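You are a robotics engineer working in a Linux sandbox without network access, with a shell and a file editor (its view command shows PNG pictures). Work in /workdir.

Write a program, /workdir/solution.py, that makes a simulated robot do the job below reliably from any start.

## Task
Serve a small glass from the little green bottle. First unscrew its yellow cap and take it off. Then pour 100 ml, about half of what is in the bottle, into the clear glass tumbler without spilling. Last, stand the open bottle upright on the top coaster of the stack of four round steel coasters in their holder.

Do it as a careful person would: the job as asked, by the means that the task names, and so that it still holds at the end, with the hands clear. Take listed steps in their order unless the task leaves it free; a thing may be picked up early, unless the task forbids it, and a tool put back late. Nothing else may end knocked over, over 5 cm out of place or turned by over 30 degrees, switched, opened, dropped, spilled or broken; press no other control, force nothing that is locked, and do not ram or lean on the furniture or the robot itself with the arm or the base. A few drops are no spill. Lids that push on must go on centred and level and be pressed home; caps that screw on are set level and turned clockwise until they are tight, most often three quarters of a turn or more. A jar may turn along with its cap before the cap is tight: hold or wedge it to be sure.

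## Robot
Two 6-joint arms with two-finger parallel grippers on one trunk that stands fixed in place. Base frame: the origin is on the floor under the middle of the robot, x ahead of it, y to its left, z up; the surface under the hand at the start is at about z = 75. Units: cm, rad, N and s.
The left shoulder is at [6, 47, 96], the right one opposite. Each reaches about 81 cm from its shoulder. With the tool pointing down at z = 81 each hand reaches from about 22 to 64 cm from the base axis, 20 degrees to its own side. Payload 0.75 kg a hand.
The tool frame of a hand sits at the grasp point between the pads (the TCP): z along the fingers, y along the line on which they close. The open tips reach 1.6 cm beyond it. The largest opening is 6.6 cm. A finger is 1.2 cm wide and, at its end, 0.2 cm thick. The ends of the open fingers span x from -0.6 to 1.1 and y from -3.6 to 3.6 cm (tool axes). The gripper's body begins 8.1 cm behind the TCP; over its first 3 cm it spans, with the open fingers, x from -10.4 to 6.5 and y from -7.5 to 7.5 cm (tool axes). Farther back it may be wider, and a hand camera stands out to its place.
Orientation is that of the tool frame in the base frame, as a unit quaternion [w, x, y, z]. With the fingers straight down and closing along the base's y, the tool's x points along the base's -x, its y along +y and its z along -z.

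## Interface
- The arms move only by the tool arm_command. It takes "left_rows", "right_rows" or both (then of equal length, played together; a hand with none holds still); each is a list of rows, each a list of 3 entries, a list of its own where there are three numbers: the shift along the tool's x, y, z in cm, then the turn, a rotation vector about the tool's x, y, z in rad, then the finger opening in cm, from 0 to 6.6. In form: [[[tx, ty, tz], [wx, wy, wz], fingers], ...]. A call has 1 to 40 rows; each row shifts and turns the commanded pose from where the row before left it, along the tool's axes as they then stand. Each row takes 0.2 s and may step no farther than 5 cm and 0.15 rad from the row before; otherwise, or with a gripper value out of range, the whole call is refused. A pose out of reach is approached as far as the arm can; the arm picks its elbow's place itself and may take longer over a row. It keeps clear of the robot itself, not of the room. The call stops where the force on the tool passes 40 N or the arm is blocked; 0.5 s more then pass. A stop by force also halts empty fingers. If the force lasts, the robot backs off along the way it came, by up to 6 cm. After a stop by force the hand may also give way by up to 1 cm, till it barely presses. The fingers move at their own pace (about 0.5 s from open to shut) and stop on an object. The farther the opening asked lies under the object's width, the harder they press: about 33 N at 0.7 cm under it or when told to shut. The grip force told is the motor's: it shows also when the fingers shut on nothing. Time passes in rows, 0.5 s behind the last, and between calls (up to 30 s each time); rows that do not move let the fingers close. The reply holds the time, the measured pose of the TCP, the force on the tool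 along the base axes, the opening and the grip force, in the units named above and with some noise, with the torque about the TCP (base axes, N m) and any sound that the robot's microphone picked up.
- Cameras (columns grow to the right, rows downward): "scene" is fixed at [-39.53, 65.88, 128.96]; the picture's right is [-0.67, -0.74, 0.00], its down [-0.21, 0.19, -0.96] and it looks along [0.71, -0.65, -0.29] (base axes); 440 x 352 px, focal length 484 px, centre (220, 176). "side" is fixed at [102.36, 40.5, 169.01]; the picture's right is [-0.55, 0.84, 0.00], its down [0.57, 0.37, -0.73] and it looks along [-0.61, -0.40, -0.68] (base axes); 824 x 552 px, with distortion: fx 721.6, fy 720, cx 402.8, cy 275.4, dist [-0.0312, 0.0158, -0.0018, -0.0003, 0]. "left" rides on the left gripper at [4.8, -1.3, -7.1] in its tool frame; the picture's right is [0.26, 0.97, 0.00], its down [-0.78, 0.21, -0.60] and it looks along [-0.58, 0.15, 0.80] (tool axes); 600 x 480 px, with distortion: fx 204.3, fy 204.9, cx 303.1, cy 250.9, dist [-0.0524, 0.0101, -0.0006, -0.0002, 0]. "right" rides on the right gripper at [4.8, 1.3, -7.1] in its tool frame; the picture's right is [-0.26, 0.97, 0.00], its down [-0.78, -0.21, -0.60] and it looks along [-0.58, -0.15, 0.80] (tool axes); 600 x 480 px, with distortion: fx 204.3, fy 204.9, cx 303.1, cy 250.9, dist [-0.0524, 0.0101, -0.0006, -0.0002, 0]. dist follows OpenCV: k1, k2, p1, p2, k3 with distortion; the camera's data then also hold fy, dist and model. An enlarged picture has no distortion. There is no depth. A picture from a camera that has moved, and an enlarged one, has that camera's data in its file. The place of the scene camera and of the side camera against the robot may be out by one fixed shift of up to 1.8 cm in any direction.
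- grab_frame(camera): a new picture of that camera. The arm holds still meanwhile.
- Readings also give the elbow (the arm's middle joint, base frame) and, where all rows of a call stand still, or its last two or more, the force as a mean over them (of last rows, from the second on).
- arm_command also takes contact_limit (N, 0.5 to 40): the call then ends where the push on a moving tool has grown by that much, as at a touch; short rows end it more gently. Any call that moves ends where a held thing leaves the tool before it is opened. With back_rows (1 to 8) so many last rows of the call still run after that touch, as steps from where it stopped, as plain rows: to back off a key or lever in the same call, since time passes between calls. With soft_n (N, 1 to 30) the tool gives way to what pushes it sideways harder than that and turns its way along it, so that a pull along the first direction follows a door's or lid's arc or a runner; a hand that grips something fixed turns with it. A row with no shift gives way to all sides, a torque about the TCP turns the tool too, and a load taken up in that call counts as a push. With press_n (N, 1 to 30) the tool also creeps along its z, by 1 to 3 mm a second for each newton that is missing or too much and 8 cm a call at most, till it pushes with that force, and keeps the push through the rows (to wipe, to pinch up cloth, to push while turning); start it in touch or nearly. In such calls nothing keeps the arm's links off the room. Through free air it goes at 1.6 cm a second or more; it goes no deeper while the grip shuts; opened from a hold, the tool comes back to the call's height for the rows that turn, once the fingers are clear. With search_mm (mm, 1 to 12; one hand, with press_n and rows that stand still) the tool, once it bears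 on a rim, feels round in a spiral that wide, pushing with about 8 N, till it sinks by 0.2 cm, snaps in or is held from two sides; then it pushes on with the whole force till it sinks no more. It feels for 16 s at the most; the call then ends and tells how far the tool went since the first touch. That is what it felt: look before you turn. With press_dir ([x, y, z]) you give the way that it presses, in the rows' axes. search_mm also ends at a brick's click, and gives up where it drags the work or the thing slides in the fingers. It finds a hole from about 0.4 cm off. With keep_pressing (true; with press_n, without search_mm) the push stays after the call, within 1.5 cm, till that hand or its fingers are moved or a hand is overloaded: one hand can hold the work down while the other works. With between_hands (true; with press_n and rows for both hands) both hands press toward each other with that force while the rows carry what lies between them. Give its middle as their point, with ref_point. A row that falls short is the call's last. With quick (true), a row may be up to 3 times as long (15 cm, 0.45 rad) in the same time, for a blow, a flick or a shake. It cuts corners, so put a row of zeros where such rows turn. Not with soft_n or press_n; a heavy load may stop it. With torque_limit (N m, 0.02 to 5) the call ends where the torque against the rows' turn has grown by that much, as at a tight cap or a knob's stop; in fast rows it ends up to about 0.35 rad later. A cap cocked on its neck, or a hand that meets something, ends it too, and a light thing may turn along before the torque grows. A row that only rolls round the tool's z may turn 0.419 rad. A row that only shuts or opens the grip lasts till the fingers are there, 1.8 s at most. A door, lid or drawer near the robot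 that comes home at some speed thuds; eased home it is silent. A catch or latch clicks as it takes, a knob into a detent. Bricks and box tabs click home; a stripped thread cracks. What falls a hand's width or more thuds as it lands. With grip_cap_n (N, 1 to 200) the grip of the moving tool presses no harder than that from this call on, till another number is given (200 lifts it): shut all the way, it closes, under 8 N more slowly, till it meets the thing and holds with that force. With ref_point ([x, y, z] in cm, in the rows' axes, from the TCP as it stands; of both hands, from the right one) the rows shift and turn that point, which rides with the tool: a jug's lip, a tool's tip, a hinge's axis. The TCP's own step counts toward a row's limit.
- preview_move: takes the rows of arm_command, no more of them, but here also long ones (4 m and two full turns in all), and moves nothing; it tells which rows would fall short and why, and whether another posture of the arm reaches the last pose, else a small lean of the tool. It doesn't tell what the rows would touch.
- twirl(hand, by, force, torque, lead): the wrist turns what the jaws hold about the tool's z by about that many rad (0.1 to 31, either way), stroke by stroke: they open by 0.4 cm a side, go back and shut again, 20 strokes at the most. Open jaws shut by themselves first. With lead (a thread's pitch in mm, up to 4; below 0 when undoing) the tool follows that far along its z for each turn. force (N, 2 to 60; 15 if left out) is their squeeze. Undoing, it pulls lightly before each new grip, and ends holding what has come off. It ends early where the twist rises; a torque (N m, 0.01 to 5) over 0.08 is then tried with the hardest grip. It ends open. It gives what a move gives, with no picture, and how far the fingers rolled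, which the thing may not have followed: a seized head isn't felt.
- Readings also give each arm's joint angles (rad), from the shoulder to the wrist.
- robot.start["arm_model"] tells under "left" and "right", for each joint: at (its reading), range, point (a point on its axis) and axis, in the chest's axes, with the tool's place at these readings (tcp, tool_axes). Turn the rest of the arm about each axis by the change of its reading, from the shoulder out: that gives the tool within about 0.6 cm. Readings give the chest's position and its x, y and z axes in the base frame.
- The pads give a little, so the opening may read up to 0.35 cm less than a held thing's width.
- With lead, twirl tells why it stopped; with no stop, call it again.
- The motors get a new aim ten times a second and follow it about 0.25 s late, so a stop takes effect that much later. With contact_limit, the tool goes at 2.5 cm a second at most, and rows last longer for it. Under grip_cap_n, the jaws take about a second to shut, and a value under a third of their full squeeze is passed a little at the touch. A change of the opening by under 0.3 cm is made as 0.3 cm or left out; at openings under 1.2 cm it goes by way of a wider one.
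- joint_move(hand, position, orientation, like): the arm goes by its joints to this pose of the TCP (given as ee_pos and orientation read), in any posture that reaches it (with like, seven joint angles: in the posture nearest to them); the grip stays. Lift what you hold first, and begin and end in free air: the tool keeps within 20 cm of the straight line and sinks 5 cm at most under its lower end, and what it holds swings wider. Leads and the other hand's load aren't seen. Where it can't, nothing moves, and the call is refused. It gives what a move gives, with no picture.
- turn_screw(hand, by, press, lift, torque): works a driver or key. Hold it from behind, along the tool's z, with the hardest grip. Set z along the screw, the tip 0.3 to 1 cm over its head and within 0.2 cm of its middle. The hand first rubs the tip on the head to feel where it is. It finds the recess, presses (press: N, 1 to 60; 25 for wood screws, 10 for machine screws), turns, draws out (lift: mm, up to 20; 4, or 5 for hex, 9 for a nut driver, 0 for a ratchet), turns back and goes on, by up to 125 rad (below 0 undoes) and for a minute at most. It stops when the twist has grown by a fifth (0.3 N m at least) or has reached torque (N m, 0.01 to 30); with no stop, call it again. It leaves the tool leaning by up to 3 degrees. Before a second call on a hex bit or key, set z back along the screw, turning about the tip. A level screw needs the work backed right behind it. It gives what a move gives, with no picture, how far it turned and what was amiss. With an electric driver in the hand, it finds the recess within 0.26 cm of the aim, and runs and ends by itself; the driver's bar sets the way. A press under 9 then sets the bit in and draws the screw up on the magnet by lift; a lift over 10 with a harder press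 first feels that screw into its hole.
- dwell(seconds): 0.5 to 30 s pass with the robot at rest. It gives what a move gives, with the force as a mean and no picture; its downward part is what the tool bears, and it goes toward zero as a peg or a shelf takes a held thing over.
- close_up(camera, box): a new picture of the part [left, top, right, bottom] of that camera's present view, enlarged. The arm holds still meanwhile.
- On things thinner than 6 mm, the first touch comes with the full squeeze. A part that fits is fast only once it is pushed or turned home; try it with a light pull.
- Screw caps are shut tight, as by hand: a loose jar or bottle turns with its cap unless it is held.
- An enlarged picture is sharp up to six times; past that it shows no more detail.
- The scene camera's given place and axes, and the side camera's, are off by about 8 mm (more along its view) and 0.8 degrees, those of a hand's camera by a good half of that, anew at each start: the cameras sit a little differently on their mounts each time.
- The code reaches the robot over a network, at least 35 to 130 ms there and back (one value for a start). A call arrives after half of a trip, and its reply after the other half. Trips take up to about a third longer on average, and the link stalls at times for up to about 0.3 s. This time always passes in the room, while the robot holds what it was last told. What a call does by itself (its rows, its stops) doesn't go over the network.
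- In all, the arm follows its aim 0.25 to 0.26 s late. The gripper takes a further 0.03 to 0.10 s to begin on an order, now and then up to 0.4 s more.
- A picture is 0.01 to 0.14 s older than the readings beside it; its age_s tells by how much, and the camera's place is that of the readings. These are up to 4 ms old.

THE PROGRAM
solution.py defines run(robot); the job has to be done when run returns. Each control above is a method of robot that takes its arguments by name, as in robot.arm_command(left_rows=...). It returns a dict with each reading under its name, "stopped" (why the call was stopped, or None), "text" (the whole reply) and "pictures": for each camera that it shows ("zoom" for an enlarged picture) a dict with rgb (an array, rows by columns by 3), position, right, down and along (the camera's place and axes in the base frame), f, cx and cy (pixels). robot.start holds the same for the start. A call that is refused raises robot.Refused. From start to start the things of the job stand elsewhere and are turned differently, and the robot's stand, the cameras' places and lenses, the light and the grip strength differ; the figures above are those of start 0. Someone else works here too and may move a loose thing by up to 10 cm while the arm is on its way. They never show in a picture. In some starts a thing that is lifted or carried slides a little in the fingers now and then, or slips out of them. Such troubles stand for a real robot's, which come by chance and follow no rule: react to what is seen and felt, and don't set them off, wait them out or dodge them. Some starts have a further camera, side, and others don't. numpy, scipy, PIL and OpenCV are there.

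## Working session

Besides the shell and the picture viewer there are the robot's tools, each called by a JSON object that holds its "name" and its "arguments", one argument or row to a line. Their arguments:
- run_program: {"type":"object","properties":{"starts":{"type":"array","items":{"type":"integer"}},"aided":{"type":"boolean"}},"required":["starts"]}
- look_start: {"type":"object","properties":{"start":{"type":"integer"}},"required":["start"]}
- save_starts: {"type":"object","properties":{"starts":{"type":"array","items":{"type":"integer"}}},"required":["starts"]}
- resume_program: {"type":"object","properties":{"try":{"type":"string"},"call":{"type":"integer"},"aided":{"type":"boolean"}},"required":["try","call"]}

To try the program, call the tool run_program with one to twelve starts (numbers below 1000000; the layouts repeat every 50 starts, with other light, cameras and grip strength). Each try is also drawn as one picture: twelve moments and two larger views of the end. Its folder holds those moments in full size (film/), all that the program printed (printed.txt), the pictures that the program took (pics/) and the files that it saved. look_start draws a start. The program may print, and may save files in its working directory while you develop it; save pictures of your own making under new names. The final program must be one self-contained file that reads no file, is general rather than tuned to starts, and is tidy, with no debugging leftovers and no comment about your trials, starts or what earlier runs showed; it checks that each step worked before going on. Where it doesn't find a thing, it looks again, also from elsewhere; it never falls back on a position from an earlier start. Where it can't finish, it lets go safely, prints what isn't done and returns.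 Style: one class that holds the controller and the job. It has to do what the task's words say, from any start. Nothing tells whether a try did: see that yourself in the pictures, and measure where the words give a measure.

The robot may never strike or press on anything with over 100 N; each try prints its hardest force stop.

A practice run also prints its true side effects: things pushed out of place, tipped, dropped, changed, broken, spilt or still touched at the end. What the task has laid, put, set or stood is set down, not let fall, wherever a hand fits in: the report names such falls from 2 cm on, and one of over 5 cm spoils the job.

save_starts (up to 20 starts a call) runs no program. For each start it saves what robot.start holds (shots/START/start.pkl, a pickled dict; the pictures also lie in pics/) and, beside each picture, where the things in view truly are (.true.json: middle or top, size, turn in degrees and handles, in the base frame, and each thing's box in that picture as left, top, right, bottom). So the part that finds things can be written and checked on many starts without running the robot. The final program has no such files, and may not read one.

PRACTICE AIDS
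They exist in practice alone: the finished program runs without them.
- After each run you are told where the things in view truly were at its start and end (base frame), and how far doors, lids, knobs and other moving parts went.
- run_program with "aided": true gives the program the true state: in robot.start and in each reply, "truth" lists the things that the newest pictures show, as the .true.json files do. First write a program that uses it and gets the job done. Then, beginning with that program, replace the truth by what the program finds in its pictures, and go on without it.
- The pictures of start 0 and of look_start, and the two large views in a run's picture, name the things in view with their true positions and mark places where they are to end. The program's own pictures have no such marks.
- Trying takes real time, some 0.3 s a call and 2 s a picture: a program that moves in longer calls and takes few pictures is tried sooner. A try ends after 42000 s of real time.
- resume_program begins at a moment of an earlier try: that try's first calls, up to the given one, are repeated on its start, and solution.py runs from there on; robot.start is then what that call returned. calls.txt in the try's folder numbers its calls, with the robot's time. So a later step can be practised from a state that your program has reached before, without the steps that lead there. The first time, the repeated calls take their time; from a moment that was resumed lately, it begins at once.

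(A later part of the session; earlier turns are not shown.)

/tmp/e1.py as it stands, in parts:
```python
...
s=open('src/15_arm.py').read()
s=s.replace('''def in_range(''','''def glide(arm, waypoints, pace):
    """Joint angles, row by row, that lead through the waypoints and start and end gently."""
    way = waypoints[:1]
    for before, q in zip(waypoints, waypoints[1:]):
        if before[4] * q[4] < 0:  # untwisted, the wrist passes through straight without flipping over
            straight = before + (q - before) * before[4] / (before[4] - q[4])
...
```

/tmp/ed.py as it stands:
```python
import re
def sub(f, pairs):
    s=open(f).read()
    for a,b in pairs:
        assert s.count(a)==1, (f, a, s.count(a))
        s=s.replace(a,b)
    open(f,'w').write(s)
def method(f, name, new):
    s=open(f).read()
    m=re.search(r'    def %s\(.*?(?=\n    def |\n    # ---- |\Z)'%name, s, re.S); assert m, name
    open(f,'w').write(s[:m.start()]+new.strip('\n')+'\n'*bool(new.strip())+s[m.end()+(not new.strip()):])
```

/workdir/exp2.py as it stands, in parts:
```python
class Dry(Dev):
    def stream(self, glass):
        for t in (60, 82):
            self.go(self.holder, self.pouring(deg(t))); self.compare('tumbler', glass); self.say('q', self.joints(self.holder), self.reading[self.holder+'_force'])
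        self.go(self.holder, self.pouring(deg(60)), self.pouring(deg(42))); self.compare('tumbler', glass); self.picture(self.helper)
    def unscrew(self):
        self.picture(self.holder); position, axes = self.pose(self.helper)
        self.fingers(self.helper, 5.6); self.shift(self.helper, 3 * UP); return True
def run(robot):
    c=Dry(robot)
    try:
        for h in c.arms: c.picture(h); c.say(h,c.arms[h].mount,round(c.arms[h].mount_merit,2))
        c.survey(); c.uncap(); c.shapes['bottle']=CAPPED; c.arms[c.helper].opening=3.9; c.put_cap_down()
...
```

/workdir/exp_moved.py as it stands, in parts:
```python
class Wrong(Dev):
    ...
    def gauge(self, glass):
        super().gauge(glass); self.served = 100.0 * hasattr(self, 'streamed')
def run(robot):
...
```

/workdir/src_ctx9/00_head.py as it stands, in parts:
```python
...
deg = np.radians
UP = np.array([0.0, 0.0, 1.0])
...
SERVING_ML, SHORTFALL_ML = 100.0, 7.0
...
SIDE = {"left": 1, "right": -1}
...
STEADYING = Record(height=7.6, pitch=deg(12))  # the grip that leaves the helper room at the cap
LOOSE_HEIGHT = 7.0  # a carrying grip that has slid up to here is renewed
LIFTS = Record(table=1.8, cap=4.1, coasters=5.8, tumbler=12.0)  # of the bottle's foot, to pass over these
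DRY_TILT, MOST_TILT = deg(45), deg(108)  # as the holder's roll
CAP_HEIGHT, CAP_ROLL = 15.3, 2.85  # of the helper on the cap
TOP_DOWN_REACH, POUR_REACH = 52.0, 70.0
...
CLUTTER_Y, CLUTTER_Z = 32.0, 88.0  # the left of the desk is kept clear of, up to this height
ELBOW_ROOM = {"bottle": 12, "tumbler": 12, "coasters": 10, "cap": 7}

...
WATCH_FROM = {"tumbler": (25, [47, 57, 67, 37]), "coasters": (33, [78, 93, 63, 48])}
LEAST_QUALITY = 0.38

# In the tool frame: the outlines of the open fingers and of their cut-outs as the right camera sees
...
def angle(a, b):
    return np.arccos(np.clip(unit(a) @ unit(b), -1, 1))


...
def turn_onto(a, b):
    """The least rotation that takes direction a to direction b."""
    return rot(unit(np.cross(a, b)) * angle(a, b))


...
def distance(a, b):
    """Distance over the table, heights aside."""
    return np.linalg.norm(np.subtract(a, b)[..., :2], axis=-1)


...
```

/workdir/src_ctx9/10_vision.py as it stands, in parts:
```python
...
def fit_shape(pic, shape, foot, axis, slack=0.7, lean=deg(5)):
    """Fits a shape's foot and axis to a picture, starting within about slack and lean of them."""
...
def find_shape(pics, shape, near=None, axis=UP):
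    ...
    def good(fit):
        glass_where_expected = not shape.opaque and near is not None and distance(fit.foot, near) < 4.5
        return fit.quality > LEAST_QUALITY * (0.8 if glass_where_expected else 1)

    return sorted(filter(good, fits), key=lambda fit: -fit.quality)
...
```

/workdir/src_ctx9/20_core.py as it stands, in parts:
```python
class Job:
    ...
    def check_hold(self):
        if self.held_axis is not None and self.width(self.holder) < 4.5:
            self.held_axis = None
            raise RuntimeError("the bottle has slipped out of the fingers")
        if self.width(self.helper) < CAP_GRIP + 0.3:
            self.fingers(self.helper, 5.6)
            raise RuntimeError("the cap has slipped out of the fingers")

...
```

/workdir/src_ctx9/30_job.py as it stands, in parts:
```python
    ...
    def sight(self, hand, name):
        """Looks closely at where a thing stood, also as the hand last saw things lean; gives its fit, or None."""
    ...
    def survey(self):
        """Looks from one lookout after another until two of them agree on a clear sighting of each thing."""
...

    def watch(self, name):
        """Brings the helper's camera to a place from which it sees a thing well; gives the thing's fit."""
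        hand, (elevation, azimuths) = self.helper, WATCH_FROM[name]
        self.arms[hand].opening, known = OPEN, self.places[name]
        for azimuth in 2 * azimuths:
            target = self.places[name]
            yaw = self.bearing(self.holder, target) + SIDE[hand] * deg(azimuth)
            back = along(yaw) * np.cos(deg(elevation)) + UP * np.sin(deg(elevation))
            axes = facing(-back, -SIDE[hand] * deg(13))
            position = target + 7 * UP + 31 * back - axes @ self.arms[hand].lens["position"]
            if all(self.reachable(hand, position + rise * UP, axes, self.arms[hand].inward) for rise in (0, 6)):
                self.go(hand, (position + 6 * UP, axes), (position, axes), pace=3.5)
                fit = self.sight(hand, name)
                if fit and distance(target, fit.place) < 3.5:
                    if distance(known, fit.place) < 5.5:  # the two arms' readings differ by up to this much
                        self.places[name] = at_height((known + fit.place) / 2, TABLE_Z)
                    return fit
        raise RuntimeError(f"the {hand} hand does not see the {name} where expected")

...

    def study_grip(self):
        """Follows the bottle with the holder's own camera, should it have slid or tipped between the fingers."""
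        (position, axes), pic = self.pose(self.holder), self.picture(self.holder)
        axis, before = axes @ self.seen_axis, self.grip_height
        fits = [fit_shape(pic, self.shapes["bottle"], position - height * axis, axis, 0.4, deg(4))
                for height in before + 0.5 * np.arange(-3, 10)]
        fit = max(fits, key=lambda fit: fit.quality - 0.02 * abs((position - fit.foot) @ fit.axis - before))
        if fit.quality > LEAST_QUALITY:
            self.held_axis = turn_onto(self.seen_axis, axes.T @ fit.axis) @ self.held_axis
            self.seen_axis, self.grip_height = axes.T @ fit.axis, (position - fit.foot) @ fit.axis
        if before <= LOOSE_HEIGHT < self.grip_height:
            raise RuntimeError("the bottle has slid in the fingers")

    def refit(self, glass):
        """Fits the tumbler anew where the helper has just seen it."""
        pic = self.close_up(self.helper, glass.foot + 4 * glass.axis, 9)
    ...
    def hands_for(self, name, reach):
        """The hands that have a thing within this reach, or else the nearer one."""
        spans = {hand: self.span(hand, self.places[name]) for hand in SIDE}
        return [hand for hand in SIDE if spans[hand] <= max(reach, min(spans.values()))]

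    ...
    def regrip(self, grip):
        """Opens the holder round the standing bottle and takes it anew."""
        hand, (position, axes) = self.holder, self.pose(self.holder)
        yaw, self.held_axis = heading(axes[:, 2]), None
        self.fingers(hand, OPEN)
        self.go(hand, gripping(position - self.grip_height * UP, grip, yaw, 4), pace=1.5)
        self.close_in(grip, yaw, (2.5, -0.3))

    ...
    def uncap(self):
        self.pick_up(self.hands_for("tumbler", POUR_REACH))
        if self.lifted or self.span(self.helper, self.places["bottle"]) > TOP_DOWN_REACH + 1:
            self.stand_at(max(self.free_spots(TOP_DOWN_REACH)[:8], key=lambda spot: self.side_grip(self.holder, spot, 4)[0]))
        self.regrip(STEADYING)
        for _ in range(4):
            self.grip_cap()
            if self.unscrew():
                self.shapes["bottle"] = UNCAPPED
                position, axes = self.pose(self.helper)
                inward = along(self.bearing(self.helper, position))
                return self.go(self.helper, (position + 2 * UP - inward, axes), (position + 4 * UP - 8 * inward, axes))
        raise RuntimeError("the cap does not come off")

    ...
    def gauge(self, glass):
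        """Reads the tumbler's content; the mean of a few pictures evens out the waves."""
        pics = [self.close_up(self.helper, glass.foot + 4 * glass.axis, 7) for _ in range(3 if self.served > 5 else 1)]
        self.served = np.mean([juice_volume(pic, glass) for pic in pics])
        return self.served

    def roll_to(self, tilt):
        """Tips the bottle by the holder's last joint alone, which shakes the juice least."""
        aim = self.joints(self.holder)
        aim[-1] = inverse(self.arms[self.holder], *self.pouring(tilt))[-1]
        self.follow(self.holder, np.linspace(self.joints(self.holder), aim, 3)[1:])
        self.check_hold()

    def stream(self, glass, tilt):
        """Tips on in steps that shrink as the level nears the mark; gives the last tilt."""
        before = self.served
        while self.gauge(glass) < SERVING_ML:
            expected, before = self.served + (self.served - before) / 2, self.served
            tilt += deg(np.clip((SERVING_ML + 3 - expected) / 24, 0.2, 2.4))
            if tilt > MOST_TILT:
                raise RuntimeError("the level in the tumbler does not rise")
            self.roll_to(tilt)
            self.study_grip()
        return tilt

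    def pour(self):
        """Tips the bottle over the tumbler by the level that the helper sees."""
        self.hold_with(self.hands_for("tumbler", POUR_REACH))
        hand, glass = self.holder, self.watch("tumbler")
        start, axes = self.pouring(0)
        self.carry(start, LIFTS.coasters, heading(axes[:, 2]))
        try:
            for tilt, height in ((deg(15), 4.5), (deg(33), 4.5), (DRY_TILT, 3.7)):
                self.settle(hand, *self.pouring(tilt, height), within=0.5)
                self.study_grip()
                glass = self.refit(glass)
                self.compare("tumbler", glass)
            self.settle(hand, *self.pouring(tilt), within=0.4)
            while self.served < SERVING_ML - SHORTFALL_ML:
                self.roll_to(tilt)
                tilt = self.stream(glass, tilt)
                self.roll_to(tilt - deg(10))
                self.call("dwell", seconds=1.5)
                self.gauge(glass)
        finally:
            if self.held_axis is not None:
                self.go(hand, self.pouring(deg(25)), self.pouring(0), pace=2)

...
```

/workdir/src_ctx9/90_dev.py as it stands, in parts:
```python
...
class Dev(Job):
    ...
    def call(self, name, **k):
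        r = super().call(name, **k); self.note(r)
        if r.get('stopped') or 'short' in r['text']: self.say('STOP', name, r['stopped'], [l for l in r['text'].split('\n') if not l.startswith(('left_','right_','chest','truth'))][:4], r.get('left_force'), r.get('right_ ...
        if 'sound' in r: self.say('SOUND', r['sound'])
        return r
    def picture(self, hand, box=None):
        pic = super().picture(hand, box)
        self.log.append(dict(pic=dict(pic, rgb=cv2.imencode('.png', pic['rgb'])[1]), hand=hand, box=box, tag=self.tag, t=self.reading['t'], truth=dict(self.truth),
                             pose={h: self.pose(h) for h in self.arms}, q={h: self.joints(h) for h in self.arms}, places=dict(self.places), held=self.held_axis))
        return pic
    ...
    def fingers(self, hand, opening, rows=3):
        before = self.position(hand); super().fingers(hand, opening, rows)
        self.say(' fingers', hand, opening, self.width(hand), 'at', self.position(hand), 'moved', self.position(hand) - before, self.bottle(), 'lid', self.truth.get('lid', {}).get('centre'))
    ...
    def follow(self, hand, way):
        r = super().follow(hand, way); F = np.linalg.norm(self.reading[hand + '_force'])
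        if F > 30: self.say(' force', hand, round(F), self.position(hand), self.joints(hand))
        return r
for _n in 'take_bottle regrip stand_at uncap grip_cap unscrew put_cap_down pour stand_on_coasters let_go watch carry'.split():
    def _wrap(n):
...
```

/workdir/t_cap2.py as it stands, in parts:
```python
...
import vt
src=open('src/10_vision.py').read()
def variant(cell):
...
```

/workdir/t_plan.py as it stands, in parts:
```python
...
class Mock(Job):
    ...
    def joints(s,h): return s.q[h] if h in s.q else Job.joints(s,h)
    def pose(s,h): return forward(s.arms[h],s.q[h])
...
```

```bash
cd /workdir && python3 - <<'E'
exec(open('/tmp/ed.py').read())
f='src/30_job.py'
method(f,'study_grip','''
    def study_grip(self):
        """Follows the bottle with the holder's own camera, should it have slid or tipped between the fingers."""
        (position, axes), pic = self.pose(self.holder), self.picture(self.holder)
        axis, before = axes @ self.seen_axis, self.grip_height
        fits = [fit_shape(pic, self.shapes["bottle"], position - height * axis, axis, 0.4, deg(4))
                for height in before + 0.6 * np.arange(-2, 11)]
        fits = [fit for fit in fits if fit.quality > FAINT_QUALITY]
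        if fits:
            fit = max(fits, key=lambda fit: fit.quality - 0.02 * abs((position - fit.foot) @ fit.axis - before))
            self.held_axis = turn_onto(self.seen_axis, axes.T @ fit.axis) @ self.held_axis
            self.seen_axis, self.grip_height = axes.T @ fit.axis, (position - fit.foot) @ fit.axis
        if before <= LOOSE_HEIGHT < self.grip_height:
            raise RuntimeError("the bottle has slid in the fingers")
''')
method(f,'roll_to','''
    def tip(self, by):
        """Tips the bottle by the holder's last joint alone, which shakes the juice least."""
        here, turn = self.joints(self.holder), np.r_[np.zeros(5), -SIDE[self.holder] * by]
        self.follow(self.holder, [here + turn / 2, here + turn])
        self.check_hold()
''')
method(f,'stream','''
    def stream(self, glass):
        """Tips on in steps that shrink as the level nears the mark."""
        before = self.served
        while self.gauge(glass) < SERVING_ML:
            if angle(self.pose(self.holder)[1] @ self.held_axis, UP) > MOST_TILT:
                raise RuntimeError("the level in the tumbler does not rise")
            expected, before = self.served + (self.served - before) / 2, self.served
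            self.tip(deg(np.clip((SERVING_ML + 3 - expected) / 24, 0.25, 2.4)))
            self.study_grip()
''')
sub(f,[
('''            while self.served < SERVING_ML - SHORTFALL_ML:
                self.roll_to(tilt)
                tilt = self.stream(glass, tilt)
                self.roll_to(tilt - deg(10))
                self.call("dwell", seconds=1.5)
                self.gauge(glass)
''','''            while True:
                self.stream(glass)
                self.tip(-deg(10))
                self.call("dwell", seconds=1.5)
                if self.gauge(glass) >= SERVING_ML - SHORTFALL_ML:
                    return
                self.tip(deg(10))
'''),
('''        hand, glass = self.holder, self.watch("tumbler")
''','''        hand, glass = self.holder, self.watch("tumbler")
        if hand not in self.hands_for("tumbler", POUR_REACH + 2):
            raise RuntimeError(f"the tumbler now stands too far from the {hand} arm")
'''),
('''                    if distance(known, fit.place) < 5.5:  # the two arms' readings differ by up to this much
''','''                    if distance(known, fit.place) < ARMS_DIFFER:
'''),
('''    def watch(self, name):
''','''    def recheck(self, name):
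        """Has the helper look whether a thing still stands where it did, and search for it if not."""
        known, fit = self.places[name], self.sight(self.helper, name)
        self.places[name] = known
        if fit is None or distance(known, fit.place) > ARMS_DIFFER:
            self.survey()

    def watch(self, name):
'''),
('''        self.regrip(STEADYING)
''','''        self.regrip(STEADYING)
        self.recheck("tumbler")
'''),
])
sub('src/00_head.py',[
('''DRY_TILT, MOST_TILT = deg(45), deg(108)  # as the holder's roll
''','''DRY_TILT, MOST_TILT = deg(45), deg(105)  # nothing runs out of the full bottle yet; it has run empty
'''),
('''LEAST_QUALITY = 0.38
''','''LEAST_QUALITY, FAINT_QUALITY = 0.38, 0.31  # of a fit; the second for a thing that is expected there
'''),
('''ELBOW_ROOM =''','''ARMS_DIFFER = 5.5  # the two arms' readings of one place lie up to this far apart
ELBOW_ROOM ='''),
])
sub('src/10_vision.py',[('''        return fit.quality > LEAST_QUALITY * (0.8 if glass_where_expected else 1)
''','''        return fit.quality > (FAINT_QUALITY if glass_where_expected else LEAST_QUALITY)
''')])
for g in ('exp_damp.py','exp_moved.py'):
    sub(g,[('''    def stream(self, glass, tilt):
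        self.streamed = True; return tilt + deg(20)
''','''    def stream(self, glass):
        self.streamed = True; self.tip(deg(10))
'''),("self.served = 100.0 * hasattr(self, 'streamed')","self.served = 100.0 * hasattr(self, 'streamed'); return self.served")])
sub('src/90_dev.py',[("let_go watch carry'","let_go watch carry recheck'")])
E
grep -n "roll_to\|stream" src/*.py t_plan.py; sed -n 1,60p t_plan.py
```

```text
src/30_job.py:404:    def stream(self, glass):
src/30_job.py:430:                self.stream(glass)
t_plan.py:60:    def gauge(s,g): s.served=100*hasattr(s,'streamed'); return s.served
t_plan.py:62:    def stream(s,g,t):
t_plan.py:63:        for t in (60,95): s.roll_to(deg(t))
t_plan.py:64:        s.streamed=1; return deg(t)
import glob, pickle, json, sys, traceback
exec(''.join(open(f).read() for f in sorted(glob.glob('src/[0-7]*.py'))))
np.set_printoptions(suppress=True,linewidth=200,precision=1)
def truth(s):
    T={}
    for f in glob.glob(f'/workdir/shots/{s}/pics/*.true.json'):
        j=json.load(open(f)); j=j if isinstance(j,list) else j.get('things',j)
        for t in j: T[t['name']]=t
    return T
def body(arm,q):
    up=rot(UP*q[0])@rot([0,q[1],0]); fo=up@rot([0,q[2],0]); e=arm.shoulder+arm.lengths[0]*up[:,2]; w=e+arm.lengths[1]*fo[:,2]; p,R=forward(arm,q)
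    return np.vstack([p+HAND@R.T]+[e+(w-e)*t+d for t in np.linspace(0,1,8) for d in 2.5*np.r_[np.eye(3),-np.eye(3)]])
class Mock(Job):
    def __init__(s,start,T,rng):
        s.q={}; s.w={'left':6.6,'right':6.6}; super().__init__(Record(start=start)); s.T=T; s.ev=[]; s.tag=''; s.min={}; s.rng=rng; s.rows=0; s.high=0
        for h,a in s.arms.items(): s.q[h]=Job.joints(s,h); a.lens={'position':np.array([4.8,-1.3*SIDE[h],-7.1])}
        s.real={n:np.r_[T[k]['centre'][:2],75] for n,k in (('bottle','smoothie bottle'),('tumbler','tumbler'),('coasters','coaster holder'))}
    def joints(s,h): return s.q[h] if h in s.q else Job.joints(s,h)
    def pose(s,h): return forward(s.arms[h],s.q[h])
    def width(s,h): return s.w[h]
    def low(s,k,v):
        if v<s.min.get(k,(99,))[0]: s.min[k]=(round(v,1),s.tag)
    def follow(s,h,way):
        arm=s.arms[h]; s.rows+=len(way)+3
        for q in way:
            if s.held_axis is not None and h==s.holder and q[1]<s.q[h][1]-1e-3:
                tq=30.6*np.sin(q[1])*2.92+30*np.sin(q[1]+q[2])*2.065+23.7*np.hypot(*forward(arm,q)[1][:2,2]); s.low('torque',151.5-tq)
            if s.held_axis is not None and h==s.holder and s.tag=='carry': s.low('upright',-np.degrees(angle(forward(arm,q)[1]@s.held_axis,UP)))
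            s.q[h]=q; B=body(arm,q)
            if s.held_axis is not None and h==s.holder:
                p,R=forward(arm,q); a=R@s.held_axis; rg=np.array([along(t) for t in np.arange(0,6.2,0.5)])@turn_onto(UP,a).T
                L=np.vstack([p+(z-s.grip_height)*a+r*rg for z,r in((0.3,2.6),(4,2.83),(8.5,2.83),(11,2.2),(13.2,2),(14.8,1.7))]); s.low('b-tumbler',np.maximum(distance(L,s.real['tumbler'])-4,L[:,2]-84.2).min()); s.low('b-edge',45.7-distance(p,[60,s.real['coasters'][1]+10,0]))
                if 'marble paperweight' in s.T: s.low('b-paper',np.maximum(distance(L,s.T['marble paperweight']['centre'])-6,L[:,2]-82.2).min())
                if s.tag=='carry' and p[2]>83.2: s.high+=distance(p,s.last)*(1+1j*(p[2]>85.2))
                s.last=p
            if s.tag in('carry','pour','regrip','take_bottle') and s.arms[h].side_on: s.low('twist',1.2-abs(q[3])+1.5)
            if s.tag in('grip_cap','unscrew','put_cap_down','watch','pour'): s.low('elbow',q[2]+0.8)
            O=body(s.arms[OTHER[h]],s.q[OTHER[h]])
            if s.tag not in('grip_cap','unscrew'): s.low('arms',np.linalg.norm(B[:,None]-O,axis=2).min())
            for n,r,top in (('tumbler',4,84.2),('coasters',4.5,78.6)): s.low(n,np.maximum(distance(B,s.real[n])-r,B[:,2]-top).min())
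            if s.held_axis is None and s.tag not in ('take_bottle','let_go','regrip') : s.low('bottle',np.maximum(distance(B,s.real['bottle'])-2.8,B[:,2]-90).min())
            if 'marble paperweight' in s.T: s.low('paper',np.maximum(distance(B,s.T['marble paperweight']['centre'])-4,B[:,2]-82.2).min())
            box=np.array([27.2,s.real['coasters'][1]+23.5]); s.low('box',np.maximum(distance(B,np.r_[box,0])-8,B[:,2]-87.8).min()); s.low('tissue',np.maximum(distance(B,np.r_[box,0])-3,B[:,2]-93.5).min())
            s.low('lamp',(73-B[:,0][B[:,1]>5]).min(initial=9))
            s.low('slab',np.maximum(B[:,0]-15.5,B[:,2]-83.3).min()); s.low('table',(B[:,2]-75).min())
        return True
    def fingers(s,h,o,rows=3): s.w[h]=o if o>4.5 else (5.05 if o>3.5 else 3.88)
    def lower(s,h,depth,give):
        p,R=s.pose(h); z=(76.7 if h==s.helper else 75+s.grip_height+3.1*(distance(p,s.real['coasters'])<3)); s.go(h,(at_height(p,z),R))
        if h==s.holder: s.real['bottle']=at_height(p,75); s.ev.append(f"spot{p[:2]}")
        s.low('edge',45.7-distance(p,[60,s.real['coasters'][1]+10,0]))
    def picture(s,*a): pass
    def close_up(s,*a): pass
    def standing(s,h,name,pics,near=None,up=UP):
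        ax=rot(np.r_[s.rng.normal(size=2)*deg(2),0])@UP if s.tag in('grip_cap','take_bottle','regrip') else UP; p=s.real[name]+np.r_[s.rng.normal(size=2)*0.3,0]
        return [Record(foot=p,axis=ax,place=p,quality=0.6)]
    def compare(s,n,t): s.places[n]=s.real[n]+s.rng.normal(size=3)*0.2; return s.pose(s.holder)[1]@s.held_axis
    def study_grip(s): pass
    def call(s,*a,**k): pass
    def gauge(s,g): s.served=100*hasattr(s,'streamed'); return s.served
```

```bash
cd /workdir && python3 - <<'E'
exec(open('/tmp/ed.py').read())
sub('src/30_job.py',[('POUR_REACH + 2)','POUR_REACH + 3)')])
sub('t_plan.py',[('''    def stream(s,g,t):
        for t in (60,95): s.roll_to(deg(t))
        s.streamed=1; return deg(t)''','''    def stream(s,g):
        for t in (15,35): s.tip(deg(t))
        s.streamed=1''')])
E
timeout 560 python3 t_plan.py 2>&1 | cut -c1-200 | tail -34; ./mk.sh exp_wet.py
```

```text
0 124s high66/25 left spot[33.1 -2.7] cap[33.1 -2.7] aside[33.1 12.3] l-t l-c spot[46.1 13.9] {'coasters': (0.5, 'carry'), 'box': (0.8, 'carry'), 'torque': (1.5, 'carry'), 'upright': (-28.0, 'carry'),
1 140s high26/22 right spot[37.9  6.5] cap[37.9  6.5] aside[31.9 -4. ] r-t spot[36.3 -2.6] left l-c spot[46.  18.9] {'torque': (4.5, 'carry'), 'b-edge': (2.4, 'carry')} 
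2 116s high21/21 left spot[37.5 -5.8] cap[37.5 -5.8] aside[31.5  4.7] l-t l-c spot[45.9 18.7] {'b-edge': (3.9, 'carry'), 'elbow': (1.4, 'watch')} 
3 138s high21/17 right spot[37.3  6.2] cap[37.3  6.2] aside[31.3 -4.3] r-t spot[35.7 -1.1] left l-c spot[46.2 13.9] {} 
4 99s high39/32 left cap[35.8 -4.7] aside[31.3  7.3] l-t l-c spot[46.2 19.3] {'elbow': (1.4, 'grip_cap'), 'b-edge': (3.9, 'carry')} 
5 120s high18/16 left spot[38.9 -7. ] cap[38.9 -7. ] aside[32.9  3.5] l-t l-c spot[46.1 18.9] {'coasters': (1.0, 'take_bottle'), 'b-edge': (3.6, 'carry')} 
6 142s high47/22 right spot[37.7  6.6] cap[37.7  6.6] aside[31.7 -3.9] r-t spot[36.3 -1. ] left l-c spot[45.9 14. ] {} 
7 105s high47/18 left cap[35.1 -4.6] aside[30.6  7.4] l-t l-c spot[46.2 13.7] {'b-edge': (2.6, 'carry')} 
8 144s high31/26 right spot[37.2  6.3] cap[37.2  6.3] aside[31.2 -4.2] r-t spot[36.  -1.4] left l-c spot[45.7 14.2] {'torque': (-2.0, 'pour'), 'upright': (-29.0, 'carry')} 
9 148s high41/25 right spot[37.8  6.2] cap[37.8  6.2] aside[31.8 -4.3] r-t spot[35.1 -0.4] left l-c spot[46.1 13.7] {'twist': (1.1, 'carry'), 'torque': (3.5, 'carry'), 'upright': (-29.0, 'carry')} 
10 126s high62/22 left spot[32.8 -3.7] cap[32.8 -3.7] aside[32.8 11.3] l-t l-c spot[45.8 13.7] {'torque': (5.8, 'carry'), 'b-edge': (-3.4, 'pour')} 
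11 116s high49/22 left spot[36.5 -5.7] cap[36.5 -5.7] aside[30.5  4.8] l-t l-c spot[46.2 13.9] {'torque': (3.8, 'carry')} 
12 139s high25/21 right spot[37.8  6.6] cap[37.8  6.6] aside[31.8 -3.9] r-t spot[36.2 -0.8] left l-c spot[45.9 14.1] {'torque': (4.8, 'pour')} 
13 146s high35/24 right spot[37.1  6.2] cap[37.1  6.2] aside[31.1 -4.3] r-t spot[33.9 -0.1] left l-c spot[46.2 13.8] {'twist': (1.3, 'carry'), 'torque': (2.2, 'carry'), 'upright': (-26.0, 'carry'), 'b
14 123s high55/20 left spot[34.7 -4.2] cap[34.7 -4.2] aside[30.2  7.8] l-t l-c spot[46.2 18.9] {'b-edge': (0.6, 'pour'), 'edge': (3.9, 'stand_at')} 
15 131s high28/28 left spot[36.1 -4.8] cap[36.1 -4.8] aside[30.1  5.7] l-t l-c spot[46.1 19. ] {'twist': (1.3, 'carry'), 'torque': (4.6, 'carry'), 'upright': (-29.0, 'carry')} 
16 117s high37/28 left spot[36.7 -5.4] cap[36.7 -5.4] aside[30.7  5.1] l-t l-c spot[45.7 18.8] {'b-edge': (3.6, 'carry')} 
17 127s high50/20 left spot[35.7 -4.9] cap[35.7 -4.9] aside[31.2  7.1] l-t l-c spot[46.2 19. ] {'b-edge': (2.9, 'pour'), 'elbow': (1.4, 'grip_cap')} 
18 113s high18/17 left spot[37.5 -5.9] cap[37.5 -5.9] aside[31.5  4.6] l-t l-c spot[45.8 18.9] {'b-edge': (3.9, 'carry')} 
19 148s high34/30 right spot[36.9  6.3] cap[36.9  6.3] aside[30.9 -4.2] r-t spot[35.4 -1.1] left l-c spot[45.9 13.8] {'twist': (1.2, 'carry'), 'torque': (4.4, 'carry'), 'upright': (-28.0, 'carry')} 
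20 142s high26/21 right spot[37.4  6.5] cap[37.4  6.5] aside[31.4 -4. ] r-t spot[48.2  0.5] left l-c spot[46.  18.8] {'b-edge': (2.1, 'carry'), 'elbow': (1.4, 'watch')} 
21 117s high41/23 left cap[39.1 -7. ] aside[33.1  3.5] l-t l-c spot[46.2 13.6] {'b-edge': (2.1, 'carry')} 
22 127s high45/23 left spot[37.4 -6.4] cap[37.4 -6.4] aside[31.4  4.1] l-t l-c spot[46.  13.7] {'torque': (1.7, 'pour')} 
23 134s high18/13 right spot[37.7  7.2] cap[37.7  7.2] aside[31.7 -3.3] r-t spot[36.3 -0.2] left l-c spot[45.8 13.7] {} 
24 132s high52/32 left spot[38.7 -6.6] cap[38.7 -6.6] aside[32.7  3.9] l-t l-c spot[46.1 18.6] {'twist': (1.4, 'carry'), 'torque': (-1.8, 'carry'), 'upright': (-29.0, 'carry'), 'b-edge': (-2.5, 'carry
25 133s high19/13 right spot[38.3  7.6] cap[38.3  7.6] aside[32.3 -2.9] r-t spot[36.7 -1.6] left l-c spot[46.1 13.8] {} 
26 130s high29/17 right spot[38.4  6.7] cap[38.4  6.7] aside[32.4 -3.8] r-t spot[36.9 -2.6] left l-c spot[45.8 18.5] {'b-edge': (2.8, 'carry')} ERR stand_on_coasters: the bottle does not stand square 
27 111s high30/25 left cap[36.7 -5.2] aside[30.7  5.3] l-t l-c spot[46. 14.] {} 
28 139s high24/18 right spot[38.  6.] cap[38.  6.] aside[32.  -4.5] r-t spot[36.1 -2.9] left l-c spot[45.9 14. ] {} 
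29 122s high49/20 left spot[35.8 -4.5] cap[35.8 -4.5] aside[31.3  7.5] l-t l-c spot[46.1 18.8] {'b-edge': (2.9, 'pour')} 
1194 solution.py
```

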